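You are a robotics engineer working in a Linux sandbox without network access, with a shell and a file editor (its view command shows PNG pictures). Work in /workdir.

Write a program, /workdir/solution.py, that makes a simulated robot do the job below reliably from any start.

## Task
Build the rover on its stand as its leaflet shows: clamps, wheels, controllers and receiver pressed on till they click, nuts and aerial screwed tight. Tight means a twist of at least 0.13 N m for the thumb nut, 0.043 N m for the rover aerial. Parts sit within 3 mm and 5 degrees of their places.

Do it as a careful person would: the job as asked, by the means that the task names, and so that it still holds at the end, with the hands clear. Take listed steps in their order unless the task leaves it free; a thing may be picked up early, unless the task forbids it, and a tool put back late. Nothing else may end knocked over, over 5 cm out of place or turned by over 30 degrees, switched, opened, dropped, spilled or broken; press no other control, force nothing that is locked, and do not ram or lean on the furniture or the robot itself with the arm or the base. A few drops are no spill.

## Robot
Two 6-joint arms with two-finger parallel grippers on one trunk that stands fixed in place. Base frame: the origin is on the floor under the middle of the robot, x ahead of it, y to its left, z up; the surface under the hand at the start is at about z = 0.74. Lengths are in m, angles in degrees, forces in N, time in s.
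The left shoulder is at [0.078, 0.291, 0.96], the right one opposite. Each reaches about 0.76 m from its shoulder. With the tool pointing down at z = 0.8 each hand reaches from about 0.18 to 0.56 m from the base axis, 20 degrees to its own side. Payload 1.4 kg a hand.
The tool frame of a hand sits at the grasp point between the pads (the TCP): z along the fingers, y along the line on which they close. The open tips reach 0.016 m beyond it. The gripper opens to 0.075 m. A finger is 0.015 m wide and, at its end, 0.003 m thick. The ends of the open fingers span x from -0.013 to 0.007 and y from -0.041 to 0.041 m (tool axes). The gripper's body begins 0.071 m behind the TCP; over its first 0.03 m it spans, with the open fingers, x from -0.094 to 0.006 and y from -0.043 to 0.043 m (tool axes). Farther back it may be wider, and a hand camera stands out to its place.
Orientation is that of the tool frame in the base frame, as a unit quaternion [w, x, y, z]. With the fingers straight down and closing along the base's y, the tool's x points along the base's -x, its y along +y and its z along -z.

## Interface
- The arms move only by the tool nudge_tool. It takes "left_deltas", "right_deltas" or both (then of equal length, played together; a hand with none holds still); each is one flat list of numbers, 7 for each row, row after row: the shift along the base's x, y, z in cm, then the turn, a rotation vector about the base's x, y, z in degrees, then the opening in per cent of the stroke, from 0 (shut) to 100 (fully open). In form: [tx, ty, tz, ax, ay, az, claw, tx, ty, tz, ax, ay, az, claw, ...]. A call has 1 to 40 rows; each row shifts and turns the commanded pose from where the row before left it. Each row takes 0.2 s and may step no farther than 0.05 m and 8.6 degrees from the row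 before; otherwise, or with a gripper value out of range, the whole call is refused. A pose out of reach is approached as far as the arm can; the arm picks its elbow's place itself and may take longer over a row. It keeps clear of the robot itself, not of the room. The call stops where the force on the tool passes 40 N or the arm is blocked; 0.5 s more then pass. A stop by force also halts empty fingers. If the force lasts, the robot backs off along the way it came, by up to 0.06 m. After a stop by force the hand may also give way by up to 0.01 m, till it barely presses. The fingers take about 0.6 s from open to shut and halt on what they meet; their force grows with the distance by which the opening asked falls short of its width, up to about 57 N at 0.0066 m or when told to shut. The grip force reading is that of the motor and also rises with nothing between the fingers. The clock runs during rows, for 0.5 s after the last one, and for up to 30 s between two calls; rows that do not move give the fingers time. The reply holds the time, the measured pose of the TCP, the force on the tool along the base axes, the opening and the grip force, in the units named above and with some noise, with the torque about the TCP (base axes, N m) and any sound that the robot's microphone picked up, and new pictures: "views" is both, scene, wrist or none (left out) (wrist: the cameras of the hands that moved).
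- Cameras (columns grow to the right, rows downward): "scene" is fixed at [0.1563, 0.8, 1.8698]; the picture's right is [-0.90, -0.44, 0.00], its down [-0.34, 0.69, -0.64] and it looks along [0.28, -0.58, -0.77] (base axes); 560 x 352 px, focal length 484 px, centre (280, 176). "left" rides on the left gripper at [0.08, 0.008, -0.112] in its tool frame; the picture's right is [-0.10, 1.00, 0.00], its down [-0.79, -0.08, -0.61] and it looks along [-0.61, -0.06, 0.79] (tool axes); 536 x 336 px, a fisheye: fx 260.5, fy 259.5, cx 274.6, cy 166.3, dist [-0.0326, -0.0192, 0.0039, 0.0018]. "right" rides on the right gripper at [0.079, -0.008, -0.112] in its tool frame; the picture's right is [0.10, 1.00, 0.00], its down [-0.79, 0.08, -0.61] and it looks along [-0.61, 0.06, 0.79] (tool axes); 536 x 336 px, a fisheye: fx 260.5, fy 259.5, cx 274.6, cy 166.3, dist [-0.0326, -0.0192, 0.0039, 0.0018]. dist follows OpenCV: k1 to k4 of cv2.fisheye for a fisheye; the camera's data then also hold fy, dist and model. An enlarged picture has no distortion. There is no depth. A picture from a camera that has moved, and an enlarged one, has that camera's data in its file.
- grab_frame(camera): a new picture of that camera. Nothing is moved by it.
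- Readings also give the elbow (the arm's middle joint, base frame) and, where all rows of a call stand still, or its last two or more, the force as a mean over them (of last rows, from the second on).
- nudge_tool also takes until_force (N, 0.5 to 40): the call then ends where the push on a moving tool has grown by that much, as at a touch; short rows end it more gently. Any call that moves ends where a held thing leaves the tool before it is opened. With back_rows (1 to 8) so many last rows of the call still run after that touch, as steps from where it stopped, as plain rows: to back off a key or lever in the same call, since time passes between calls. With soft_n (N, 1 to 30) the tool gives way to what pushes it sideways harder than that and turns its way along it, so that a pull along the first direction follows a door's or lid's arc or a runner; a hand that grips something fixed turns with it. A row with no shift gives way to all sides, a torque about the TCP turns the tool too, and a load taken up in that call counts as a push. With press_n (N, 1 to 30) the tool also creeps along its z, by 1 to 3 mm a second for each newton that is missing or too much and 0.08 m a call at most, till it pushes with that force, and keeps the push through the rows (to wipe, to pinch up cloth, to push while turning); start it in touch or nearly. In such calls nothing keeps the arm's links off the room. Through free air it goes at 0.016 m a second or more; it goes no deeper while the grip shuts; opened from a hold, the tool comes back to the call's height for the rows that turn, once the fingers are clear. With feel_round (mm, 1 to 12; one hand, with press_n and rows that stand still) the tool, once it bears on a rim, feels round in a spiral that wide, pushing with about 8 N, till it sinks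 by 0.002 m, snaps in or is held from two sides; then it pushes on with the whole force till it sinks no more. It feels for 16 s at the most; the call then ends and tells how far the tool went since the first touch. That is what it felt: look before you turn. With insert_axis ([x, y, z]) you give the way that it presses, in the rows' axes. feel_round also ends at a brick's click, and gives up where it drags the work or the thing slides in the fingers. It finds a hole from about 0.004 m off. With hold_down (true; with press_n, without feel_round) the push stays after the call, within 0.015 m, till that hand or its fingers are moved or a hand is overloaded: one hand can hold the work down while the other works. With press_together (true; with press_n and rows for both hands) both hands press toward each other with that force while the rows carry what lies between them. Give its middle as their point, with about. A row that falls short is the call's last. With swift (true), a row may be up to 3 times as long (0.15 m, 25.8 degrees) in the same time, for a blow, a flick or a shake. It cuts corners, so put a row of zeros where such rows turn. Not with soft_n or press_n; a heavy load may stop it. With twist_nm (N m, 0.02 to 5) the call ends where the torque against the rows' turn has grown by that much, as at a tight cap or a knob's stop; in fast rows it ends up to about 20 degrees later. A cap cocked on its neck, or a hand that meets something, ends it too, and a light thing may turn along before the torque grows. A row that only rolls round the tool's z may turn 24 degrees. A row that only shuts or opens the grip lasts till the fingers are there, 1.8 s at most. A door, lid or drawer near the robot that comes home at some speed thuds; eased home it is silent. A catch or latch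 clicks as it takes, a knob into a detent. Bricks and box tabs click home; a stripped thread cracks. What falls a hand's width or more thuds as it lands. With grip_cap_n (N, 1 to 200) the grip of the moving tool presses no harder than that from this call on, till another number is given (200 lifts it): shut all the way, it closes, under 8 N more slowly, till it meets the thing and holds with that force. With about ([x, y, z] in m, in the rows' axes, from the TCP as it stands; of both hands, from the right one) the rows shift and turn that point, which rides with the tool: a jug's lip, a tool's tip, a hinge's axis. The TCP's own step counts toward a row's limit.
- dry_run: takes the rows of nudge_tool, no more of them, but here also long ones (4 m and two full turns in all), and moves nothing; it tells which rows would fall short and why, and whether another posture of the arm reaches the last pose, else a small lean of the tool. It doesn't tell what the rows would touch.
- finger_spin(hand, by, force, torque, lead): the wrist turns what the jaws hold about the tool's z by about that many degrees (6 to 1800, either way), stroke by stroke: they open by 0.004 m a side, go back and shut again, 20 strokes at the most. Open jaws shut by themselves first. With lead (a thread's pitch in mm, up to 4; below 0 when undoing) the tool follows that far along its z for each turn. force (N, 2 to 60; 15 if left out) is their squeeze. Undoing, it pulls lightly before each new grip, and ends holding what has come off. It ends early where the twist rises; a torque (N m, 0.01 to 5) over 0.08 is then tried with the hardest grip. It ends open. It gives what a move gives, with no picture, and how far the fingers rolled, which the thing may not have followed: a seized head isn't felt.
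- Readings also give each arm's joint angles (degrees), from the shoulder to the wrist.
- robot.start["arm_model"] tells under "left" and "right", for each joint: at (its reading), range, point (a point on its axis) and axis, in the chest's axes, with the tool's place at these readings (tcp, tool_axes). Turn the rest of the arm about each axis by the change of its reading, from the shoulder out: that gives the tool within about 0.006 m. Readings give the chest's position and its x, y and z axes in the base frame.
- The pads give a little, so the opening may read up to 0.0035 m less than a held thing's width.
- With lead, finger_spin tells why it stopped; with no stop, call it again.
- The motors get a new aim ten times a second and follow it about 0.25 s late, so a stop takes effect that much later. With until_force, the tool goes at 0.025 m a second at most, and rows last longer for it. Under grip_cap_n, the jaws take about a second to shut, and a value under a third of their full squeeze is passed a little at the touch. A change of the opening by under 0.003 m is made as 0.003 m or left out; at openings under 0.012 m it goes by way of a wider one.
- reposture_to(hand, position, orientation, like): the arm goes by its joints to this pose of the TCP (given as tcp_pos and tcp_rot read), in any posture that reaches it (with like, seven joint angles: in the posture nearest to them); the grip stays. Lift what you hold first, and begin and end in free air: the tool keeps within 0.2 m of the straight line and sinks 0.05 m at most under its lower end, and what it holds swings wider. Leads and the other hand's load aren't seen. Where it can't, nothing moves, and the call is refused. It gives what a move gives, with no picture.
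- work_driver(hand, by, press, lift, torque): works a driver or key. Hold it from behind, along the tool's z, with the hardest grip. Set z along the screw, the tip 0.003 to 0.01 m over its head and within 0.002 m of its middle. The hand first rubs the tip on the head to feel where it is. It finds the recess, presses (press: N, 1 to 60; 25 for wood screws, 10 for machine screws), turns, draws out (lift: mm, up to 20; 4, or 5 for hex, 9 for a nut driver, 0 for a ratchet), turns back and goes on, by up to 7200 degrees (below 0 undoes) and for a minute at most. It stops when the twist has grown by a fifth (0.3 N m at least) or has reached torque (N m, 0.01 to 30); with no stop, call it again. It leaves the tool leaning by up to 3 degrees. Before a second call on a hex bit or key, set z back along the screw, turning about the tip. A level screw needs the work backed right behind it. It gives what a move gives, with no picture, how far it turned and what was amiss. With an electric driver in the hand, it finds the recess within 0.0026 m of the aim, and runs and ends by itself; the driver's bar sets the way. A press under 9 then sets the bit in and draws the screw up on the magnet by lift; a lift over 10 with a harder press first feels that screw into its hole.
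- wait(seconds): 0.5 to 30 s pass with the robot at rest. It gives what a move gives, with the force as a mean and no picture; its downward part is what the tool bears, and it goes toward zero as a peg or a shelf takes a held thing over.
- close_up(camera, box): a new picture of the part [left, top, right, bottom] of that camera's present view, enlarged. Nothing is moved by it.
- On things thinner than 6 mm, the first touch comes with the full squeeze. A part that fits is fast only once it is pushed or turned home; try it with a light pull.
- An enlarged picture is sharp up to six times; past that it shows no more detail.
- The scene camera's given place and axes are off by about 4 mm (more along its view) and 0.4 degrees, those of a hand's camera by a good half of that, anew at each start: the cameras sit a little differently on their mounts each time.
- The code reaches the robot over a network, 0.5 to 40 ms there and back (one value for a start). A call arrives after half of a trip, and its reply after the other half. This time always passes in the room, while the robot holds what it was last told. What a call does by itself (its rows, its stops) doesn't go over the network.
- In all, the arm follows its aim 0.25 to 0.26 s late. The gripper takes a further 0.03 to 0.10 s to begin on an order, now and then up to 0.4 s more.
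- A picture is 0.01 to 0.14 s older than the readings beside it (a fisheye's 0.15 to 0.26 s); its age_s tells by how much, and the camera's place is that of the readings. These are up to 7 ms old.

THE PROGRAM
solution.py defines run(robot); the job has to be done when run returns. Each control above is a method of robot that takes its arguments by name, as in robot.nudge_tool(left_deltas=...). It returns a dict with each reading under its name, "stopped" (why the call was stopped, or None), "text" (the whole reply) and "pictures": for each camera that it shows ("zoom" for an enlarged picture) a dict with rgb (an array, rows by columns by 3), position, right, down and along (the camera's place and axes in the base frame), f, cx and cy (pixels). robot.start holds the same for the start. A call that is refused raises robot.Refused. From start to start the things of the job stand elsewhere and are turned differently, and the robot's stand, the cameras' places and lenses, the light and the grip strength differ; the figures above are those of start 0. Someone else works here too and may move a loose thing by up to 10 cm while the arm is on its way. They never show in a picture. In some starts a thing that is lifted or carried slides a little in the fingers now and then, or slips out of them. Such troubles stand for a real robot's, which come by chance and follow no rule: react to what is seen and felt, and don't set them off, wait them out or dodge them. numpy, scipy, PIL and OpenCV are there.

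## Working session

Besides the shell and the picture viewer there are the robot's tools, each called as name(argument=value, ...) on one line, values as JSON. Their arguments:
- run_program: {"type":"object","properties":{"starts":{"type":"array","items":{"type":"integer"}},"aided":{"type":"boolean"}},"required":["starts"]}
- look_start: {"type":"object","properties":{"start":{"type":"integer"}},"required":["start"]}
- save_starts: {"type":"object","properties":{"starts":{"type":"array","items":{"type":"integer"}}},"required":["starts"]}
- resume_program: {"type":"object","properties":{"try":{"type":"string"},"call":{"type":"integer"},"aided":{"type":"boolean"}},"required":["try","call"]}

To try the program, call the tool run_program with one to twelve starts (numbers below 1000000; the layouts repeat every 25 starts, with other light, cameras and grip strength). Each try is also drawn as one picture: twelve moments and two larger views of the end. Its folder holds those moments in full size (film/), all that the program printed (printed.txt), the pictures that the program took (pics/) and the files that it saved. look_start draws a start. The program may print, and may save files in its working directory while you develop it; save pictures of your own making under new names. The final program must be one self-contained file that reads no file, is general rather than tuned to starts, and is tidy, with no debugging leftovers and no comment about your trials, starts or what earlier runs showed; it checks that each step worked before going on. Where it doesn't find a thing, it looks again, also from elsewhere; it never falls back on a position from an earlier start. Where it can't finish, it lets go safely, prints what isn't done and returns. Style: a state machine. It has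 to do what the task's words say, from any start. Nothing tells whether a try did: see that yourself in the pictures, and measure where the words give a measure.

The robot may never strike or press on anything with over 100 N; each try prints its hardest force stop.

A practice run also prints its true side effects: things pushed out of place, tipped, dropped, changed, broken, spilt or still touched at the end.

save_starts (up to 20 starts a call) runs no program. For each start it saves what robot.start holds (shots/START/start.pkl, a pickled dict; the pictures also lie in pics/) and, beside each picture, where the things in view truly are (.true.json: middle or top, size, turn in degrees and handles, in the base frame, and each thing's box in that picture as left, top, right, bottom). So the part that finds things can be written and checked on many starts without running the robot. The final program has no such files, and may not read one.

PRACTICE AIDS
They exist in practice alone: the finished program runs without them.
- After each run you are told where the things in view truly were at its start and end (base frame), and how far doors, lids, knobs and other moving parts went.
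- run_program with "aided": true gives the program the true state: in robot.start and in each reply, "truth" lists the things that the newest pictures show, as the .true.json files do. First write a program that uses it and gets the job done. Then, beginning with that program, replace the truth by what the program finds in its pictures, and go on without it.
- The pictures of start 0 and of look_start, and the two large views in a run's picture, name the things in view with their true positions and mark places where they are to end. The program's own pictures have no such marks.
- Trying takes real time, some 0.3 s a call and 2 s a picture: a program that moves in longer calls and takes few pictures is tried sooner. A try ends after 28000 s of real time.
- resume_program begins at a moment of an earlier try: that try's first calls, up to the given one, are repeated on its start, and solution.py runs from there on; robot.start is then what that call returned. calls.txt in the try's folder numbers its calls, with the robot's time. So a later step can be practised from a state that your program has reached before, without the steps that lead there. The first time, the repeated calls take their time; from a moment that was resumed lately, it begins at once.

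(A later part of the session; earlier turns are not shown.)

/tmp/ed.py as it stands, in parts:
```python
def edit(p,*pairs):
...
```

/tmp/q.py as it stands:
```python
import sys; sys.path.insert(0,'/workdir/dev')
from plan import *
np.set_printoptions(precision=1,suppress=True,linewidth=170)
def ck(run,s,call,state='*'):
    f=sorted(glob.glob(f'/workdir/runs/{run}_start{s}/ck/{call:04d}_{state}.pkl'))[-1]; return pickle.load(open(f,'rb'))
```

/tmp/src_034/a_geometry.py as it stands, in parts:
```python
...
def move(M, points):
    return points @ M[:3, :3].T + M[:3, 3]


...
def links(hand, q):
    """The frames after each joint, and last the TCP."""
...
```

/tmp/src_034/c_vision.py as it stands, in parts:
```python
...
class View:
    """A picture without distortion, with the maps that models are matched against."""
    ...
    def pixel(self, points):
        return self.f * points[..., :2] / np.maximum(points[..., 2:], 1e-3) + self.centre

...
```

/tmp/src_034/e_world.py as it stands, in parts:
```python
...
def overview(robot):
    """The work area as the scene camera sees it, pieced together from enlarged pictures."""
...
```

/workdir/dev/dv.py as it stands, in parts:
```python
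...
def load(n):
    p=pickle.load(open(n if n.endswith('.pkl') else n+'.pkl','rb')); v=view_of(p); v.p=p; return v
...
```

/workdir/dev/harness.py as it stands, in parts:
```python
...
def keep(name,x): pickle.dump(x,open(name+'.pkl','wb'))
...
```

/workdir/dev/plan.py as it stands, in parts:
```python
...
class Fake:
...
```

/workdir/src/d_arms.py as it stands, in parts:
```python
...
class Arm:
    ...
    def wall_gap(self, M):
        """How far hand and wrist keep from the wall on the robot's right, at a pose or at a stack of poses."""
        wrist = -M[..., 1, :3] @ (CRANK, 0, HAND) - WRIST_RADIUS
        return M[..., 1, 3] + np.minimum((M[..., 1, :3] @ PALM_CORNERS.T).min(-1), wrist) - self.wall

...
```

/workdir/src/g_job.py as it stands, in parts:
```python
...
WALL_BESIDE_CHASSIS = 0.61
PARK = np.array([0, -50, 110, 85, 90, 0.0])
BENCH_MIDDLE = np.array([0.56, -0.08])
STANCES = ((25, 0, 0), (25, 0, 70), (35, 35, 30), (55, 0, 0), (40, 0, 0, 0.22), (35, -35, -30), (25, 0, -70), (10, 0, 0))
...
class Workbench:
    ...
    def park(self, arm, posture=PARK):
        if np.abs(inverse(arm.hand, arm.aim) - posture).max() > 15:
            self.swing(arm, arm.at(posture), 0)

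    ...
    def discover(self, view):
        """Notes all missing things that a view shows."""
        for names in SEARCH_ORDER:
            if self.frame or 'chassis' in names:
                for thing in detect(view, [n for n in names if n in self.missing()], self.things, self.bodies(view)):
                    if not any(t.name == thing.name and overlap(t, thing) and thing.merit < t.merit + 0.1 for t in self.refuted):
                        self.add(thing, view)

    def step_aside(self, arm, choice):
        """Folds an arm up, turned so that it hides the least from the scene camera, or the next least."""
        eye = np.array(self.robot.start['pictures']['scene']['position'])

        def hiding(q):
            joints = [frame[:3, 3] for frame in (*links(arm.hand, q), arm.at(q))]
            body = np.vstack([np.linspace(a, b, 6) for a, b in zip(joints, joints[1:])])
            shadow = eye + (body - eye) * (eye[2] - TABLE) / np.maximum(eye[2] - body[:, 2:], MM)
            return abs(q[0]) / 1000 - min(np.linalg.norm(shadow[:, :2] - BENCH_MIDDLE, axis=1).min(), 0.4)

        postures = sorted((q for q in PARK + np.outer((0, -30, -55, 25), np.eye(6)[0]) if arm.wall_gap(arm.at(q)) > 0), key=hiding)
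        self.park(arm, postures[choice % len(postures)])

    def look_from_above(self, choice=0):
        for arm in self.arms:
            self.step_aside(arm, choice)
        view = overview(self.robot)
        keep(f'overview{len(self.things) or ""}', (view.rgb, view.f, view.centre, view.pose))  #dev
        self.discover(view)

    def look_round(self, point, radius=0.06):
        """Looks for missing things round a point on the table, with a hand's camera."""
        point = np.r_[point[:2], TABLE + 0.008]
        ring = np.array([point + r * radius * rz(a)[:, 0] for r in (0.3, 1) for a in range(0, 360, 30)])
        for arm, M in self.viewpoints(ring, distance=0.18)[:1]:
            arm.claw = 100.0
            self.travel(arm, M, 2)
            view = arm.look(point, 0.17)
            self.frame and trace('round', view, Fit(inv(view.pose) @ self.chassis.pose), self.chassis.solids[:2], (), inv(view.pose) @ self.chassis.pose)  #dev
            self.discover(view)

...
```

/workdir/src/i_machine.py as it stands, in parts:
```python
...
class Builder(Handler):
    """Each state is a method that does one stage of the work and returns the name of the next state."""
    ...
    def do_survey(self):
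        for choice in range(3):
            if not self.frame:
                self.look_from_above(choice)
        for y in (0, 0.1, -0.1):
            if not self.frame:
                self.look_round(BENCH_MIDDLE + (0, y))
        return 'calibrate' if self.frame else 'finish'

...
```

```bash
cd /workdir; cat src/d_arms.py; cat src/e_world.py
```

```text
from c_vision import *  #dev


# ---------------------------------------------------------------- the arms and their calibration

STROKE = 0.075
PLAY = 0.11
HOME = np.array([0, 10, 90, 80, 90, 0.0])
LAG = np.array([0.11, 0.33, 0.16, 0.13, 0.14, 0.14])
STIFFNESS = np.array([1.4, 1.4, 1.4, 0.175, 0.175, 0.175])
MOST_LAG, MOST_FORCE, MOST_ROWS = 21, 34, 200
ELBOW_ROOM, ELBOW_STEADY = 30, 55
TRUNK_RADIUS, WRIST_RADIUS, FOREARM_RADIUS = 0.222, 0.065, 0.05
PEDESTAL_FRONT, PEDESTAL_TOP = 0.19, 0.85
BENCH_WIDTH, CLUTTER_HEIGHT = 1.08, 0.05
PRESSES = (5, 12, 18, 24, 28, 32)
SLANTS = np.array([r * rz(a)[:2, 0] for r in np.arange(0, 0.36, 0.025) for a in range(0, 360, 15)])


class Trouble(Exception):
    """A step did not come off as planned."""


def steps_between(A, B, length, angle):
    """Poses on the straight way from A to B, at most that many metres and degrees apart."""
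    way, turn = B[:3, 3] - A[:3, 3], turn_vector(B[:3, :3] @ A[:3, :3].T)
    n = int(max(np.linalg.norm(way) / length, np.linalg.norm(turn) / angle)) + 1
    return [pose(turn_matrix(turn * k / n) @ A[:3, :3], A[:3, 3] + way * k / n) for k in range(1, n + 1)]


def gap(A, B):
    """The turn (degrees) and the shift (millimetres) from A to B, along the base's axes."""
    return np.r_[turn_vector(B[:3, :3] @ A[:3, :3].T), (B[:3, 3] - A[:3, 3]) / MM]


def beyond(M, x):
    """The pose whose gap from M is x."""
    return pose(turn_matrix(x[:3]) @ M[:3, :3], M[:3, 3] + x[3:] * MM)


class Arm:
    """One arm. 'read' and 'aim' are poses as the robot counts them; all others are true poses."""

    def __init__(self, hand, robot):
        self.hand, self.robot = hand, robot
        self.calibration, self.play, self.yaw = Calibration(hand), 0.0, None
        self.claw, self.load, self.sag, self.clicked, self.popped = 100.0, None, np.zeros(3), False, False
        self.lens = {k: robot.start['pictures'][hand][k] for k in ('f', 'cx', 'cy')}
        self.update(robot.start)
        self.aim, self.adrift, self.rows = self.read, False, 0
        self.other, self.tried, self.wall = None, [], -0.56
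        self.mount = inv(self.read) @ camera_pose(robot.start['pictures'][hand])

    def update(self, reply):
        w, x, y, z = reply[self.hand + '_tcp_rot']
        self.read = pose(Rotation.from_quat([x, y, z, w]).as_matrix(), reply[self.hand + '_tcp_pos'])
        self.q = np.delete(np.array(reply[self.hand + '_joint angles'], float), 2)
        self.width = reply[self.hand + '_grip_width']
        self.force = np.array(reply.get(self.hand + '_mean force', reply[self.hand + '_wrist_force']), float)
        self.torque = np.array(reply[self.hand + '_torque'], float)
        yaw = inverse(self.hand, self.read)[0]
        self.play = float(np.clip(self.play - (yaw - (self.yaw or yaw)), -PLAY, PLAY))
        self.yaw = yaw

    @property
    def pose(self):
        return self.calibration.tool(self)

    def joints(self, M, least_elbow=0.0):
        """The joint readings at which the tool truly stands at a pose, or at each of a stack of poses."""
        base, tool = self.calibration.ends()
        return inverse(self.hand, inv(base) @ M @ inv(tool), least_elbow) - self.calibration.offsets(self.play)

    def at(self, q):
        base, tool = self.calibration.ends()
        return base @ forward(self.hand, q + self.calibration.offsets(self.play)) @ tool

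    def wall_gap(self, M):
        """How far hand and wrist keep from the wall on the robot's right, at a pose or at a stack of poses."""
        wrist = -M[..., 1, :3] @ (CRANK, 0, HAND) - WRIST_RADIUS
        return M[..., 1, 3] + np.minimum((M[..., 1, :3] @ PALM_CORNERS.T).min(-1), wrist) - self.wall

    def clutter_gap(self, M):
        """How far the hand's body keeps from the things that stand on the robot's left, beyond the work area."""
        corners = M[..., :3, :3] @ PALM_CORNERS.T + M[..., :3, 3:]
        return np.maximum(self.wall + BENCH_WIDTH - corners[..., 1, :], corners[..., 2, :] - TABLE - CLUTTER_HEIGHT).min(-1)

    def room(self, M, elbow=ELBOW_ROOM):
        """How many degrees the joints keep from their ends at a pose, or at a stack of poses; below 0 is out of reach.
        Every three millimetres that the arm keeps from the robot's body and from the room count as a degree."""
        q = self.joints(M)
        yaw, pitch = np.radians(-SIDE[self.hand] * q[..., 0]), np.radians(q[..., 1:4].sum(-1))
        x, y, z = np.moveaxis(M[..., :3, 3] - M[..., :3, :3] @ (CRANK, 0, HAND), -1, 0)
        back = WRIST * np.sin(pitch).clip(0)
        x, y, z = x - back * np.cos(yaw), y - back * np.sin(yaw), z - WRIST * np.cos(pitch)
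        gaps = [np.hypot(x, y) - TRUNK_RADIUS, self.wall_gap(M), self.clutter_gap(M),
                np.hypot(np.maximum(x - PEDESTAL_FRONT, 0), np.maximum(z - PEDESTAL_TOP, 0)) - FOREARM_RADIUS]
        return np.min([np.minimum(q - LOW, HIGH - q).min(-1), q[..., 2] + min(self.calibration.x[2], 0) - elbow,
                       np.min(gaps, axis=0) / (3 * MM)], axis=0)

    def strain(self, T, room):
        """The cost of tool poses: it grows near the ends of the arm's reach, and near poses that this step has tried."""
        apart = [((T - M)[..., :3, :] / (0.3, 0.3, 0.3, 0.015)) ** 2 for M in self.tried]
        return 1.5 * np.exp(-np.abs(room) / 8) + sum(2 * np.exp(-d.sum((-1, -2))) for d in apart)

    def restate_aim(self):
        """Gives the robot the aim outright: its own creeps away over many rows, and jumps when a call ends early."""
        x, y, z, w = Rotation.from_matrix(self.aim[:3, :3]).as_quat().tolist()
        self.adrift, self.rows = False, 0
        with contextlib.suppress(self.robot.Refused):
            self.update(self.robot.reposture_to(hand=self.hand, position=self.aim[:3, 3].tolist(), orientation=[w, x, y, z],
                                                like=np.insert(inverse(self.hand, self.aim), 2, 0).tolist()))

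    def send(self, aims, still=0, **options):
        """Plays aims as rows, then stands still; returns why the call ended early, if it did."""
        if self.adrift:
            self.restate_aim()
        rows = []
        for M in aims:
            for way in steps_between(self.aim, M, 0.048, 8.4):
                for step in steps_between(self.aim, reachable(self.hand, way), 0.049, 8.5):
                    x = gap(self.aim, step)
                    rows.append([*(x[3:] / 10), *x[:3], self.claw])
                    self.aim = step
        rows += [[0, 0, 0, 0, 0, 0, self.claw]] * still
        self.rows += len(rows)
        for i in range(0, len(rows), 40):
            deltas = {self.hand + '_deltas': [float(v) for row in rows[i:i + 40] for v in row]}
            reply = self.robot.nudge_tool(**deltas, **options)
            self.update(reply)
            self.clicked |= any(word in str(reply.get('heard')) for word in ('snap', 'click'))
            self.popped |= 'pop' in str(reply.get('heard'))
            stopped = reply['stopped'] or ('out of reach' in reply['text'] or self.q[2] < 12) and 'fell short'
            if stopped:
                self.aim, self.adrift, self.other.adrift = reachable(self.hand, self.read), True, True
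                return stopped
        return None

    def led(self, poses):
        """Aims for a way through poses, with each joint led by as much as its friction holds it back."""
        q = self.joints(np.array([self.pose, *poses]), ELBOW_ROOM - 3)
        ways = np.diff(q, axis=0)
        return [nudged(forward(self.hand, a), self.sag) for a in q[1:] + LAG * np.tanh(ways * len(ways) / 0.08)]

    def follow(self, poses, still=1):
        stopped = self.send(self.led(poses), still)
        if stopped and 'left the tool' in stopped and not self.load:
            stopped = self.send(self.led(poses[np.argmin([np.abs(gap(self.pose, M)).sum() for M in poses]):]), still)
        if stopped:
            self.tried.append(poses[-1])
            raise Trouble(f'the {self.hand} arm {stopped}')

    def line(self, M, step=0.012, still=1):
        self.follow(steps_between(self.pose, M, step, 400 * step), still)

    def come_to_rest(self):
        """Stretched far out, an arm goes on moving after its call has ended; this waits until it stands."""
        for _ in range(4 if self.q[2] < ELBOW_STEADY else 0):
            before = self.read
            self.send([], 1)
            if np.abs(gap(before, self.read)[3:]).max() < 1:
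                break

    def allow_for(self, miss):
        self.sag = np.clip(self.sag + 0.4 * miss, -2.5 * MM, 2.5 * MM)

    def settle(self, M, slack, point=np.eye(4), tries=3):
        """Goes to M anew until a frame on the tool rests within slack (millimetres along the base's axes) of its place."""
        for _ in range(tries):
            self.come_to_rest()
            miss = (M @ point - self.pose @ point)[:3, 3]
            if (np.abs(miss) < np.array(slack) * MM).all():
                break
            self.allow_for(miss)
            self.line(M, still=0)

    def motions(self, M, point):
        """How each joint moves a point on the tool, which stands at M."""
        at = inv(self.calibration.ends()[0]) @ pose(None, point)
        return joint_motions(self.hand, self.joints(M) + self.calibration.offsets(self.play), at)

    def pushing(self, M, force, point, twist=0.0):
        """The aim that makes the soft joints, held at M, press with force (N) at point and twist about the vertical."""
        motions = self.motions(M, point)
        torques = motions[3:].T @ np.asarray(force, float) * MM * 180 / np.pi + motions[2] * twist
        return forward(self.hand, self.joints(M) + torques / STIFFNESS)

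    def straightest(self, M, push, point, force):
        """A force with that part along push, slanted no more than is needed to keep the wrist's lag behind its aim
        moderate and the aim within the joints' ranges; and the share by which it still goes beyond that."""
        motions = self.motions(M, point)
        forces = force * (push + SLANTS @ square_to(push))
        bends = forces @ motions[3:] * MM * 180 / np.pi / STIFFNESS
        q = self.joints(M) + bends
        shares = np.max([np.linalg.norm(bends @ motions[:3].T, axis=1) / MOST_LAG, np.linalg.norm(forces, axis=1) / MOST_FORCE,
                         1 + np.maximum(LOW - q, q - HIGH).max(1).clip(0) / 6], axis=0)
        return forces[shares.argmin()], shares.min() - 1

    def lean_on(self, M, force, point, steps=2, still=1):
        """Leans, held at the tool pose M, with a force at a point."""
        way = gap(self.aim, self.pushing(M, force, point))
        return self.send([beyond(self.aim, way * k / steps) for k in range(1, steps + 1)], still)

    def press(self, M, push, point, forces=PRESSES):
        """Presses at a point along the direction push, ever harder, until something clicks. Each press eases off
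        within its call, since an arm that ends a call far behind its aim counts as blocked."""
        light = forces[0] * push
        self.lean_on(M, light, point)
        for force, excess in (self.straightest(M, push, point, f) for f in forces[1:]):
            if self.clicked or excess > 0.7 or np.linalg.norm(np.cross(gap(M, self.pose)[3:], push)) > 7:
                break
            if self.send([self.pushing(M, light + k * (force - light), point) for k in (0.25, 0.5, 0.7, 0.85, 1, 1, 1, 0.6, 0.25, 0)]):
                break
            say('     press', force, excess, gap(M, self.pose), self.force)  #dev
        self.lean_on(M, 0.5 * push, point, steps=3)

    def open_to(self, width, still=2, **options):
        self.claw = float(np.clip(100 * width / STROKE, 0, 100))
        self.send([], still, **options)

    def look(self, centre, radius):
        """An enlarged picture of the ball of that radius round a point."""
        self.come_to_rest()
        p = move(inv(self.pose @ self.calibration.mount @ self.mount), np.asarray(centre, float))
        angle, half = np.arctan2(np.hypot(p[0], p[1]), p[2]), self.lens['f'] * np.arctan(radius / np.linalg.norm(p))
        uv = self.lens['f'] * angle * (1 - 0.04 * angle ** 2) * p[:2] / (np.hypot(p[0], p[1]) + 1e-9)
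        half = np.clip(half, 42, 166)
        uv = np.clip(uv + (self.lens['cx'], self.lens['cy']), half, np.array([536, 336]) - half)
        reply = self.robot.close_up(camera=self.hand, box=[int(v) for v in (*(uv - half), *(uv + half))])
        view = view_of(reply['pictures']['zoom'])
        view.arm, view.q, view.play, view.read, view.width = self, self.q, self.play, self.read, self.width
        view.local = inv(self.read) @ view.pose
        view.pose, view.tool = self.calibration.camera(view), inv(self.calibration.mount @ view.local)
        return view


class Calibration:
    """What one arm misreads: six joint offsets, its base's pose, a turn of its camera and a shift of its tool."""

    def __init__(self, hand):
        self.hand, self.sights, self.x, self.camera_shift = hand, [], np.zeros(18), np.zeros(3)
        self.pivot, hidden = pose(None, forward(hand, HOME)[:3, 3]), np.eye(18)
        hidden[9:12, :6] = -joint_motions(hand, HOME, self.pivot)[3:]
        spread = hidden * [1, 0.8, 0.8, 3.5, 2.5, 3, 0.7, 0.7, 0.05, 10, 10, 5, 0.25, 0.25, 0.25, 1, 1, 2]
        self.covariance = spread @ spread.T
        self.prior = np.linalg.inv(self.covariance)

    def offsets(self, play):
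        return self.x[:6] + np.r_[play, np.zeros(5)]

    def ends(self):
        """The errors of base and tool, as motions."""
        return self.pivot @ small_pose(self.x[6:12]) @ inv(self.pivot), shift(*self.x[15:])

    @property
    def mount(self):
        """The camera's error, as a motion in the tool's frame."""
        return pose(turn_matrix(self.x[12:15])) @ pose(None, self.camera_shift)

    def tool(self, state):
        """The true pose that goes with a reading."""
        base, tool = self.ends()
        return base @ forward(self.hand, state.q + self.offsets(state.play)) @ inv(forward(self.hand, state.q)) @ state.read @ tool

    def camera(self, view):
        return self.tool(view) @ self.mount @ view.local

    def slopes(self, view, frame):
        """How a thing at frame seems to move in the view for each number, and the noise that no number explains."""
        tool = inv(frame) @ self.tool(view)
        J = -np.c_[joint_motions(self.hand, view.q + self.offsets(view.play), inv(self.ends()[0]) @ frame),
                   carry_over(inv(frame) @ self.pivot), carry_over(tool)]
        return J, 0.003 * np.outer(J[:, 0], J[:, 0]) + doubt([0.06, 0.06, 0.06, 0.3, 0.3, 0.3], tool)

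    def doubt(self, view, frame):
        """The covariance of where the view shows a thing that stands at frame."""
        J, noise = self.slopes(view, frame)
        return J @ self.covariance @ J.T + noise

    def add(self, view, frame, fit):
        """Learns from the sight of a thing whose place is known."""
        sight = SimpleNamespace(q=view.q, play=view.play, read=view.read, local=view.local, frame=frame, pose=fit.pose,
                                covariance=np.linalg.inv(fit.information + 1e-3 * np.eye(6)))
        self.sights = self.sights[:8] + self.sights[8:][-14:] + [sight]
        for _ in range(3 if len(self.sights) < 8 else 1):
            information, pull = self.prior.copy(), -self.prior @ self.x
            for sight in self.sights:
                J, noise = self.slopes(sight, sight.frame)
                miss = six_numbers(inv(sight.frame) @ self.camera(sight) @ sight.pose)
                noise = noise + sight.covariance
                odd = miss @ np.linalg.solve(noise + J @ self.covariance @ J.T, miss)
                weight = np.linalg.inv(noise) / max(1.0, odd / 15)
                information += J.T @ weight @ J
                pull += J.T @ weight @ miss
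            self.covariance = np.linalg.inv(information)
            self.x = self.x + self.covariance @ pull
from d_arms import *  #dev


# ---------------------------------------------------------------- finding things on the table

def kind(count, signs, rests=((np.eye(3), 0),), period=360):
    """How many there are, their signs (a paint, its middle in mm, its area in mm2), the ways they lie, their symmetry."""
    return SimpleNamespace(count=count, signs=signs, rests=[shift(z=z) @ pose(R) for R, z in rests], period=period)


KINDS = {
    'chassis': kind(1, [('orange', (-90, 0, 4), 100, 1500), ('dark', (0, 0, 5), 9000, 40000)], [(None, STAND / MM)]),
    'rack': kind(2, [('wood', (62, 0, 5), 5000, 26000)]),
    'holder': kind(1, [('wood', (0, 0, 5), 500, 3500)], period=90),
    'deck': kind(1, [('blue', (0, 0, 4), 3500, 16000)]),
    'battery': kind(1, [('blue', (0, 0, 12), 900, 5500)], period=180),
    'clamp': kind(2, [('orange', (0, 0, 3), 250, 2400)], [(rx(90), 8)]),
    'motor': kind(4, [('red', (0, 0, -14.6), 50, 600)], [(ry(90), 9.9)]),
    'nut': kind(2, [('red', (0, 0, 7), 120, 900)], period=10),
    'controller': kind(2, [('red', (0, 0, 5), 50, 1500), ('any', (0, 0, 8), 200, 2400)], period=180),
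    'receiver': kind(1, [('dark', (0, 0, 7), 200, 2000), ('any', (0, 0, 7), 300, 2400)]),
    'wheel': kind(4, [('yellow', (0, 0, 0), 200, 2500)], [(rx(-90), 27.6)]),
    'aerial': kind(1, [('black', (0, 0, 30), 300, 2500)], [(None, 0), (ry(90), 6.3)]),
}
ALIKE_BOTH_WAYS = ('clamp', 'deck', 'receiver', 'wheel')
WORK_AREA = np.array([[0.19, -0.78], [0.84, 0.56]])


def surface(solids, spacing=2.5 * MM):
    """Points along all edges of the solids, and more sparsely over their ends."""
    points = []
    for s in solids:
        ends = list(s.corners[s.edges[:, :2]])
        for ring in np.split(s.corners, 2):
            lines = [(ring[0], ring[1], ring[3], ring[2])] if len(ring) == 4 else []
            for a, b, c, d in lines:
                n = int(np.linalg.norm(b - a) / (3 * spacing)) + 2
                ends += list(zip(np.linspace(a, b, n)[1:-1], np.linspace(c, d, n)[1:-1]))
        points += [np.linspace(a, b, int(np.linalg.norm(b - a) / spacing) + 2) for a, b in ends]
    points = np.vstack(points)
    return points[np.unique(np.round(points / (0.5 * spacing)), axis=0, return_index=True)[1]]


SURFACES = {name: surface(solids) for name, solids in MODELS.items()}


class Thing:
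    """A thing that lies loose (on the table or in its home, in one of its rests), or rides on a parent: the chassis or
    an arm. Its spread (mm) tells how well its place is known, its evidence how sure it is which way round it lies."""

    def __init__(self, name, M, merit=0.0, rest=None):
        self.name, self.local, self.parent, self.merit, self.rest = name, M, None, merit, rest
        self.home, self.gripped, self.spread = None, None, 8.0
        self.evidence = 0.0 if name in ALIKE_BOTH_WAYS else np.inf

    @property
    def pose(self):
        return self.local if self.parent is None else self.parent.pose @ self.local

    @property
    def solids(self):
        return MODELS[self.name]

    @property
    def doubtful(self):
        return self.merit < 0.45 and self.spread > 5 and not self.home

    def put(self, M, parent=None):
        self.parent, self.local = parent, M if parent is None else inv(parent.pose) @ M


def with_contents(name):
    return MODELS[name] + [s.moved(M) for inner, M in CONTENTS.get(name, []) for s in MODELS[inner]]


def stretch(point):
    """How far a point lies from the nearer shoulder, as seen from above."""
    return min(np.linalg.norm(point[:2] - shoulder(hand)[:2]) for hand in SIDE)


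def within_reach(point):
    return stretch(point) < 0.8 and (point[:2] > WORK_AREA[0]).all() and (point[:2] < WORK_AREA[1]).all()


def blobs(view, paint, height, areas, others):
    """The places on the table of the patches of a paint that have the right size and belong to nothing known."""
    mask = (view.busy() if paint == 'any' else view.paints()[PAINTS.index(paint)] > 0.5).astype(np.uint8)
    for solids, M in others:
        for s in solids:
            corners = move(M, s.corners)
            if corners[:, 2].min() > 0.01 and s.paint != 'wood':
                cv2.fillConvexPoly(mask, cv2.convexHull(np.round(view.pixel(corners)).astype(np.int32)), 0)
    scale = view.f * MM / np.linalg.norm(view.ground(view.size / 2, height) - view.pose[:3, 3])
    brush = np.ones((int(2 * scale) * 2 + 1,) * 2, np.uint8)
    mask = cv2.morphologyEx(mask, cv2.MORPH_CLOSE, brush)
    if paint in ('any', 'black', 'dark'):
        mask = cv2.morphologyEx(mask, cv2.MORPH_OPEN, brush)
    _, _, stats, middles = cv2.connectedComponentsWithStats(mask)
    for pixels, uv in zip(stats[1:, 4], middles[1:]):
        point, right, below = view.ground(uv + [(0, 0), (1, 0), (0, 1)], height)
        area = pixels * abs(np.cross(right - point, below - point)[2]) / MM ** 2
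        if areas[0] < area < areas[1] and within_reach(point):
            yield point


def likelihood(view, solids, fit, others):
    """How surely a fit shows the thing (0 to 1), going by its edges, its paints and how much of it is in sight."""
    shown = len(patches(view, solids, fit.pose, others)[1]) / max(len(patches(view, solids, fit.pose)[1]), 1)
    paint = max(paint_match(view, solids, fit.pose, others), 0.6 * fit.found ** 2)
    return fit.found * paint * min(1.0, 0.3 + 1.4 * shown)


def recognise(view, name, rest, spot, point, others):
    """The best pose of a kind of thing that lies with its spot at point, and the merit of the fit."""
    sort, solids, back = KINDS[name], with_contents(name), inv(view.pose)
    size = np.linalg.norm(SURFACES[name] - spot, axis=1).max()
    scale = view.f / move(back, point)[2]
    reach = (0.009 + 0.2 * size) * scale
    view = view.crop(view.pixel(move(back, point)), reach + (size + 0.03) * scale)
    cell, finds = int(np.clip(round(size * scale / 20), 1, 4)), []
    for yaw in np.arange(0, sort.period, 10 if size > 0.05 else 15):
        M = pose(rz(yaw)) @ rest
        M[:3, 3] = point - M[:3, :3] @ spot
        edges, faces = outline(view, solids, back @ M, others, 100), patches(view, solids, back @ M, others, 70)
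        if len(edges[0]) >= 12:
            step, score = slide(view, back @ M, edges, faces, cell, reach)
            M[:3, 3] += view.ground(view.pixel(move(back, point)) + step, point[2]) - point
            finds.append((score, M))
    best = (np.eye(4), 0.0)
    for _, M in sorted(finds, key=lambda f: -f[0])[:3]:
        fit = snap(view, solids, back @ M, back @ M, doubt([0.5, 0.5, 8, 6, 6, 0.5], level(M)), others,
                   (3 * cell + 2, 2 * cell + 2, cell + 2, 3, 3, 2, 2))
        best = max(best, (view.pose @ fit.pose, likelihood(view, solids, fit, others)), key=lambda b: b[1])
    return best


def overlap(one, two):
    """Whether two things would stand in each other. A part that is plainly seen may lie partly under the chassis."""
    if 'rack' in (one.name, two.name):
        return False
    small, large = sorted((one, two), key=lambda t: np.ptp(SURFACES[t.name], axis=0).prod())
    points, shape = move(inv(large.pose) @ small.pose, SURFACES[small.name]), SURFACES[large.name]
    share = np.mean(((points > shape.min(0) - MM) & (points < shape.max(0) + MM)).all(1))
    return share > (0.6 if large.name == 'chassis' and small.merit > 0.5 else 0.12)


def detect(view, names, known, others):
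    """The things of these kinds that a view shows beside the known ones, best first; others may hide them."""
    finds, things = [], []
    for name in names:
        for (paint, spot, *areas), rest in itertools.product(KINDS[name].signs, KINDS[name].rests):
            spot = np.array(spot) * MM
            finds += [Thing(name, *recognise(view, name, rest, spot, point, others), rest)
                      for point in blobs(view, paint, TABLE + move(rest, spot)[2], areas, others)]
    for thing in sorted(finds, key=lambda t: -t.merit):
        wanted = sum(t.name == thing.name for t in known + things) < KINDS[thing.name].count
        if wanted and thing.merit > 0.28 and not any(overlap(thing, t) for t in known + things):
            things.append(thing)
    return things


def overview(robot):
    """The work area as the scene camera sees it, pieced together from enlarged pictures."""
    whole = view_of(robot.start['pictures']['scene'])
    corners = np.array([(x, y, TABLE) for x in WORK_AREA[:, 0] for y in WORK_AREA[:, 1]])
    corners = move(inv(whole.pose), corners)
    uv = whole.pixel(corners)
    low, high = np.maximum(uv.min(0), 0).astype(int), np.minimum(uv.max(0), whole.size).astype(int)
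    zoom = corners[:, 2].mean() / whole.f / (0.9 * MM)
    tile, area = (whole.size / zoom).astype(int), cv2.convexHull(uv.astype(np.float32))
    centre = (whole.centre - low) * zoom
    size = tuple(int(v) for v in (high - low) * zoom)
    rgb = np.zeros(size[::-1] + (3,), np.uint8)
    starts = [np.linspace(a, b - t, int((b - a - t) / (t - 4)) + 2).astype(int) for a, b, t in zip(low, high, tile)]
    for corner in itertools.product(*starts):
        frame = (corner + tile * np.array([(0, 0), (1, 0), (1, 1), (0, 1)])).astype(np.float32)
        if cv2.intersectConvexConvex(area, frame)[0] > 0.05 * np.prod(tile):
            picture = robot.close_up(camera='scene', box=[int(v) for v in (*frame[0], *frame[2])])['pictures']['zoom']
            k = whole.f * zoom / picture['f']
            warp = np.array([[k, 0, centre[0] - k * picture['cx']], [0, k, centre[1] - k * picture['cy']]])
            cv2.warpAffine(np.ascontiguousarray(picture['rgb']), warp, size, rgb, borderMode=cv2.BORDER_TRANSPARENT)
    return View(rgb, whole.f * zoom, centre, whole.pose)
```

```bash
cd /workdir; cat > /tmp/t8.py <<'EOF'
exec(open('/tmp/q.py').read())
import json
rgb,f,c,P=pickle.load(open('/workdir/runs/034_start107/overview.pkl','rb'))
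print(P, rgb.shape)
print(json.load(open('/workdir/runs/034_start107/pics/000_scene.json')))
v=View(rgb,f,c,P)
w=Builder(Fake(0))
img=rgb.copy()
for yaw,col in ((0,(255,0,0)),(-30,(0,255,0)),(-55,(0,0,255)),(25,(255,255,0))):
  for a in w.arms:
    q=PARK+np.eye(6)[0]*yaw
    J=np.array([fr[:3,3] for fr in links(a.hand,q)])
    print(a.hand,yaw,(J*1000).round().tolist())
    uv=v.pixel(move(inv(P),J))
    cv2.polylines(img,[uv.astype(np.int32)],False,col,3)
uv=v.pixel(move(inv(P),np.array([[*BENCH_MIDDLE,TABLE]])))[0]
cv2.circle(img,tuple(int(x) for x in uv),10,(255,0,255),3)
from PIL import Image
Image.fromarray(img).resize((img.shape[1]*2//3,img.shape[0]*2//3)).save('/tmp/a.png')
EOF
python /tmp/t8.py
```

```text
[[-0.7 -0.4  0.6 -0.6]
 [-0.7  0.4 -0.6  0.9]
 [-0.  -0.8 -0.6  1.9]
 [ 0.   0.   0.   1. ]] (1058, 1601, 3)
{'position': [-0.6263, 0.8948, 1.9472], 'right': [-0.7125, -0.7017, 0.0], 'down': [-0.4106, 0.4169, -0.8109], 'along': [0.569, -0.5777, -0.5852], 'f': 483.6, 'cx': 280.0, 'cy': 176.0, 'age_s': 0.038}
left 0 [[60.0, 300.0, 960.0], [80.0, 300.0, 960.0], [-122.0, 300.0, 1130.0], [60.0, 300.0, 1304.0], [102.0, 300.0, 1244.0], [102.0, 300.0, 1244.0], [161.0, 300.0, 1083.0]]
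right 0 [[60.0, -300.0, 960.0], [80.0, -300.0, 960.0], [-122.0, -300.0, 1130.0], [60.0, -300.0, 1304.0], [102.0, -300.0, 1244.0], [102.0, -300.0, 1244.0], [161.0, -300.0, 1083.0]]
left -30 [[60.0, 300.0, 960.0], [77.0, 310.0, 960.0], [-98.0, 209.0, 1130.0], [60.0, 300.0, 1304.0], [97.0, 321.0, 1244.0], [97.0, 321.0, 1244.0], [148.0, 351.0, 1083.0]]
right -30 [[60.0, -300.0, 960.0], [77.0, -310.0, 960.0], [-98.0, -209.0, 1130.0], [60.0, -300.0, 1304.0], [97.0, -321.0, 1244.0], [97.0, -321.0, 1244.0], [148.0, -351.0, 1083.0]]
left -55 [[60.0, 300.0, 960.0], [71.0, 316.0, 960.0], [-45.0, 151.0, 1130.0], [60.0, 300.0, 1304.0], [84.0, 335.0, 1244.0], [84.0, 335.0, 1244.0], [118.0, 383.0, 1083.0]]
right -55 [[60.0, -300.0, 960.0], [71.0, -316.0, 960.0], [-45.0, -151.0, 1130.0], [60.0, -300.0, 1304.0], [84.0, -335.0, 1244.0], [84.0, -335.0, 1244.0], [118.0, -383.0, 1083.0]]
left 25 [[60.0, 300.0, 960.0], [78.0, 292.0, 960.0], [-105.0, 377.0, 1130.0], [60.0, 300.0, 1304.0], [98.0, 282.0, 1244.0], [98.0, 282.0, 1244.0], [152.0, 257.0, 1083.0]]
right 25 [[60.0, -300.0, 960.0], [78.0, -292.0, 960.0], [-105.0, -377.0, 1130.0], [60.0, -300.0, 1304.0], [98.0, -282.0, 1244.0], [98.0, -282.0, 1244.0], [152.0, -257.0, 1083.0]]
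```

View /tmp/a.png

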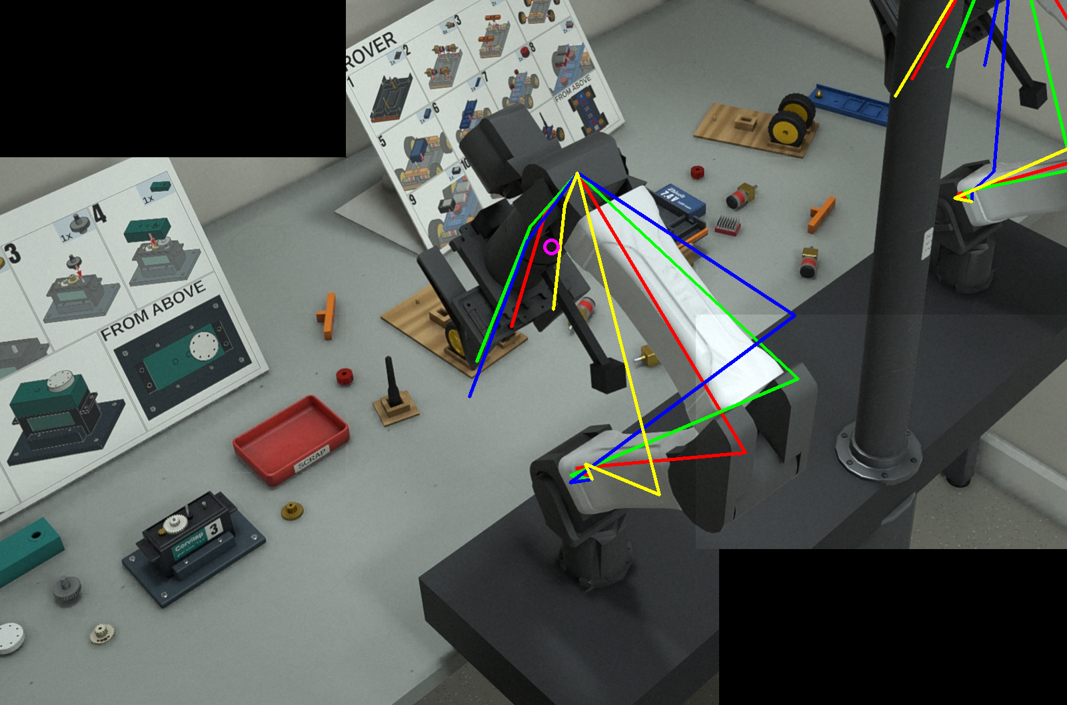

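```bash
cd /workdir; cat > /tmp/t9.py <<'EOF'
exec(open('/tmp/q.py').read())
import json,re
eyes={}
for f in glob.glob('/workdir/runs/*/pics/000_scene.json')+glob.glob('/workdir/shots/*/pics/000_scene.json'):
    m=re.search(r'start(\d+)|shots/(\d+)',f); s=int(m.group(1) or m.group(2))
    eyes[s]=np.array(json.load(open(f))['position'])
print(len(eyes))
w=Builder(Fake(0))
def hiding(arm,q,eye):
    joints = [frame[:3, 3] for frame in links(arm.hand, q)]
    body = np.vstack([np.linspace(a, b, 6) for a, b in zip(joints, joints[1:])])
    shadow = eye + (body - eye) * (eye[2] - TABLE) / np.maximum(eye[2] - body[:, 2:], MM)
    return np.linalg.norm(shadow[:, :2] - BENCH_MIDDLE, axis=1).min()
Q=[PARK,np.array([-60,40,70,70,90,0.]),np.array([-70,55,50,70,90,0.])]
for q in Q: print((np.array([fr[:3,3] for fr in links('left',q)])*1000).round().tolist())
for s in sorted(eyes):
    h=[[round(hiding(a,q,eyes[s]),2) for q in Q] for a in w.arms]
    if min(h[0][0],h[1][0])<0.42: print(s,s%25,eyes[s].round(2).tolist(),h)
EOF
python /tmp/t9.py; grep -n "HEADROOM" src/*.py | head
```

```text
77
[[60.0, 300.0, 960.0], [80.0, 300.0, 960.0], [-122.0, 300.0, 1130.0], [60.0, 300.0, 1304.0], [102.0, 300.0, 1244.0], [102.0, 300.0, 1244.0], [161.0, 300.0, 1083.0]]
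[[60.0, 300.0, 960.0], [70.0, 317.0, 960.0], [155.0, 464.0, 1162.0], [280.0, 681.0, 1135.0], [280.0, 681.0, 1061.0], [280.0, 681.0, 1061.0], [258.0, 643.0, 895.0]]
[[60.0, 300.0, 960.0], [67.0, 319.0, 960.0], [141.0, 522.0, 1111.0], [227.0, 759.0, 1106.0], [229.0, 765.0, 1032.0], [229.0, 765.0, 1032.0], [219.0, 737.0, 863.0]]
3 3 [0.03, 0.93, 1.71] [[np.float64(0.33), np.float64(0.36), np.float64(0.49)], [np.float64(0.75), np.float64(0.76), np.float64(0.76)]]
4 4 [0.13, 1.14, 1.67] [[np.float64(0.39), np.float64(0.34), np.float64(0.45)], [np.float64(0.83), np.float64(0.84), np.float64(0.84)]]
15 15 [0.07, 0.99, 1.66] [[np.float64(0.35), np.float64(0.35), np.float64(0.47)], [np.float64(0.79), np.float64(0.8), np.float64(0.8)]]
18 18 [0.1, 0.98, 1.57] [[np.float64(0.37), np.float64(0.32), np.float64(0.45)], [np.float64(0.84), np.float64(0.85), np.float64(0.85)]]
20 20 [-0.0, 0.88, 2.29] [[np.float64(0.41), np.float64(0.52), np.float64(0.57)], [np.float64(0.62), np.float64(0.64), np.float64(0.64)]]
29 4 [0.14, 0.77, 1.58] [[np.float64(0.39), np.float64(0.46), np.float64(0.57)], [np.float64(0.78), np.float64(0.8), np.float64(0.8)]]
30 5 [0.03, 0.85, 1.57] [[np.float64(0.3), np.float64(0.31), np.float64(0.47)], [np.float64(0.79), np.float64(0.8), np.float64(0.8)]]
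36 11 [-0.36, 0.71, 2.22] [[np.float64(0.27), np.float64(0.49), np.float64(0.53)], [np.float64(0.57), np.float64(0.58), np.float64(0.58)]]
53 3 [-0.26, 0.71, 2.32] [[np.float64(0.34), np.float64(0.52), np.float64(0.55)], [np.float64(0.57), np.float64(0.59), np.float64(0.59)]]
54 4 [0.06, 0.6, 1.72] [[np.float64(0.41), np.float64(0.56), np.float64(0.58)], [np.float64(0.67), np.float64(0.69), np.float64(0.69)]]
61 11 [-0.19, 0.72, 2.31] [[np.float64(0.37), np.float64(0.53), np.float64(0.55)], [np.float64(0.58), np.float64(0.6), np.float64(0.6)]]
99 24 [-0.26, 0.91, 2.15] [[np.float64(0.26), np.float64(0.42), np.float64(0.52)], [np.float64(0.61), np.float64(0.63), np.float64(0.63)]]
107 7 [-0.63, 0.89, 1.95] [[np.float64(0.03), np.float64(0.31), np.float64(0.41)], [np.float64(0.58), np.float64(0.6), np.float64(0.6)]]
216 16 [-0.24, 0.55, 2.33] [[np.float64(0.4), np.float64(0.56), np.float64(0.57)], [np.float64(0.54), np.float64(0.58), np.float64(0.58)]]
222 22 [-0.03, 0.42, 1.7] [[np.float64(0.4), np.float64(0.59), np.float64(0.59)], [np.float64(0.62), np.float64(0.64), np.float64(0.64)]]
src/f_plan.py:8:HOVER, HEADROOM = 0.045, 0.095
src/g_job.py:126:        ceiling = max(TABLE + HEADROOM, self.points()[:, 2].max() + 0.02 if self.things else 0)
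src/g_job.py:141:            M[2, 3] += max(0, TABLE + HEADROOM - move(M, hand_shape(STROKE)[2])[:, 2].min())
src/h_skills.py:205:            M[2, 3] += max(0, TABLE + HEADROOM - move(M, hand_shape(STROKE)[2])[:, 2].min())
```

```bash
cd /workdir/dev; cat > /tmp/e1.py <<'EOF'
from ed import edit
edit('g_job.py',
("PARK = np.array([0, -50, 110, 85, 90, 0.0])\n","PARK, ASIDE = np.array([[0, -50, 110, 85, 90, 0.0], [-70, 45, 55, 45, 90, 0]])\n"),
(("    def step_aside(self, arm, choice):","    def look_round(self, point, radius=0.06):"),
'''    def step_aside(self, arm, choice):
        """Leaves an arm folded up or stretches it out to its side, whichever hides less from the scene camera; each
        further choice takes the other."""
        eye = np.array(self.robot.start['pictures']['scene']['position'])

        def hiding(q):
            joints = [frame[:3, 3] for frame in links(arm.hand, q)]
            body = np.vstack([np.linspace(a, b, 6) for a, b in zip(joints, joints[1:])])
            shadow = eye + (body - eye) * (eye[2] - TABLE) / np.maximum(eye[2] - body[:, 2:], MM)
            return -min(np.linalg.norm(shadow[:, :2] - BENCH_MIDDLE, axis=1).min(), 0.22)

        postures = sorted((q for q in (PARK, ASIDE) if q is PARK or arm.wall_gap(arm.at(q)) > 0.1), key=hiding)
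        self.park(arm)
        self.park(arm, postures[choice % len(postures)])

    def look_from_above(self, choice=0):
        for arm in self.arms:
            self.step_aside(arm, choice)
        view = overview(self.robot)
        keep(f'overview{len(self.things) or ""}', (view.rgb, view.f, view.centre, view.pose))  #dev
        for arm in self.arms:
            self.park(arm)
        self.discover(view)

'''))
edit('i_machine.py',("for choice in range(3):","for choice in range(2):"))
EOF
cp /tmp/e1.py ./e1.py; cat ed.py; python e1.py; rm e1.py; cd ..; sed -n '/def step_aside/,/def sweep/p' src/g_job.py; cat dev/harness.py
```

```text
def edit(p,*pairs):
    p='/workdir/src/'+p; s=open(p).read()
    for a,b in pairs:
        if isinstance(a,tuple):
            i=s.index(a[0]); j=s.index(a[1],i) if a[1] else len(s); s=s[:i]+b+s[j:]
        else:
            assert s.count(a)==1,(s.count(a),a); s=s.replace(a,b)
    open(p,'w').write(s)
    def step_aside(self, arm, choice):
        """Leaves an arm folded up or stretches it out to its side, whichever hides less from the scene camera; each
        further choice takes the other."""
        eye = np.array(self.robot.start['pictures']['scene']['position'])

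        def hiding(q):
            joints = [frame[:3, 3] for frame in links(arm.hand, q)]
            body = np.vstack([np.linspace(a, b, 6) for a, b in zip(joints, joints[1:])])
            shadow = eye + (body - eye) * (eye[2] - TABLE) / np.maximum(eye[2] - body[:, 2:], MM)
            return -min(np.linalg.norm(shadow[:, :2] - BENCH_MIDDLE, axis=1).min(), 0.22)

        postures = sorted((q for q in (PARK, ASIDE) if q is PARK or arm.wall_gap(arm.at(q)) > 0.1), key=hiding)
        self.park(arm)
        self.park(arm, postures[choice % len(postures)])

    def look_from_above(self, choice=0):
        for arm in self.arms:
            self.step_aside(arm, choice)
        view = overview(self.robot)
        keep(f'overview{len(self.things) or ""}', (view.rgb, view.f, view.centre, view.pose))  #dev
        for arm in self.arms:
            self.park(arm)
        self.discover(view)

    def look_round(self, point, radius=0.06):
        """Looks for missing things round a point on the table, with a hand's camera."""
        point = np.r_[point[:2], TABLE + 0.008]
        ring = np.array([point + r * radius * rz(a)[:, 0] for r in (0.3, 1) for a in range(0, 360, 30)])
        for arm, M in self.viewpoints(ring, distance=0.18)[:1]:
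            arm.claw = 100.0
            self.travel(arm, M, 2)
            view = arm.look(point, 0.17)
            self.frame and trace('round', view, Fit(inv(view.pose) @ self.chassis.pose), self.chassis.solids[:2], (), inv(view.pose) @ self.chassis.pose)  #dev
            self.discover(view)

    def sweep(self, names):
"""Development only: traces, checkpoints."""
import re,sys,os,pickle,time,builtins,json
sys.path.insert(0,'/workdir/src'); sys.path.insert(0,'/workdir/dev')
from dv import *
class Link:
    def __init__(s,robot,calls=0): s.robot=robot; s.calls=calls; s.start=robot.start; s.Refused=robot.Refused; s.t=robot.start['t']; s.log=[]
    def __getattr__(s,name):
        if name.startswith('__'): raise AttributeError(name)
        def call(**k):
            r=getattr(s.robot,name)(**k); s.calls+=1; s.t=r.get('t',s.t)
            if r.get('stopped'): say('   !',name,'stopped:',r.get('stopped'))
            for line in str(r.get('text','')).split('\n'):
                bare=re.sub(r'[-\d.]+','#',line)[:200]
                if not re.match('t:|left|right|chest|truth|stopped|stops so|# times',bare): say('   TEXT',line[:300])
            if r.get('truth'): H.truth=r['truth']
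            return r
        return call
    def __reduce__(s): return (int,(s.calls,))
H=SimpleNamespace(truth=[],lines=set(),link=None,n=0,pictures=True)
def say(*a):
    with open('log.txt','a') as f: print(f'[{H.link.calls} {H.link.t:.0f}s]' if H.link else '',*[np.round(x,2) if isinstance(x,(float,np.ndarray,np.floating)) else x for x in a],file=f)
def trace(tag,view,fit,solids,others,guess,sure=0.0):
    H.n+=1; name=f'{H.link.calls:04d}_{tag}' if H.link else f'x{H.n}_{tag}'
    while os.path.exists(f'tr/{name}.jpg'): name=name[:4]+'x'+name[4:]
    d=gap_(view.pose@guess,view.pose@fit.pose)
    say('  see',tag,'found',fit.found,'sure',sure,'surprise',round(fit.surprise,1),'moved',d)
    if H.pictures:
        os.makedirs('tr',exist_ok=True)
        Image.fromarray(draw(view,[(solids,fit.pose)],others,scale=1,text=f'{name} {fit.found:.2f}')).save(f'tr/{name}.jpg',quality=88)
        pickle.dump(dict(rgb=view.rgb,f=view.f,centre=view.centre,pose=view.pose,fit=fit.pose,guess=guess,tool=getattr(view,'tool',None),width=getattr(view,'width',None)),open(f'tr/{name}.pkl','wb'))
def gap_(A,B): return np.r_[turn_vector(B[:3,:3]@A[:3,:3].T),(B[:3,3]-A[:3,3])/MM]
def keep(name,x): pickle.dump(x,open(name+'.pkl','wb'))
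def checkpoint(job,label):
    os.makedirs('ck',exist_ok=True); pickle.dump(job,open(f'ck/{H.link.calls:04d}_{label}.pkl','wb'))
builtins.say,builtins.trace,builtins.keep,builtins.checkpoint=say,trace,keep,checkpoint
def start_no(): return int(os.getcwd().split('_start')[1].split('_')[0].split('/')[0])
def truth(*names):
    for t in H.truth:
        if any(n in str(t.get('name')) for n in names): say('   TRUTH',{k:v for k,v in t.items() if k not in('size','box','handles','boxes')})
def begin(robot,cls):
    """A fresh job, or the one saved at the moment that this run resumes from."""
    if robot.start['t']>0:
        best=None
        for f in sorted(glob.glob('/workdir/runs/*/ck/*.pkl'),key=os.path.getmtime):
            if f.split('/')[3].split('_start')[1].split('_')[0]==os.getcwd().split('_start')[1].split('_')[0] and f.split('/')[3][:3]+'/'+f.split('/')[-1][:4] in open('/workdir/dev/resume.txt').read().split(): best=f
        job=pickle.load(open(best,'rb')); H.link=Link(robot,job.robot); job.robot=H.link
        for a in job.arms: a.robot=H.link
        say('resumed',best)
        return job
    H.link=Link(robot); return cls(H.link)
```

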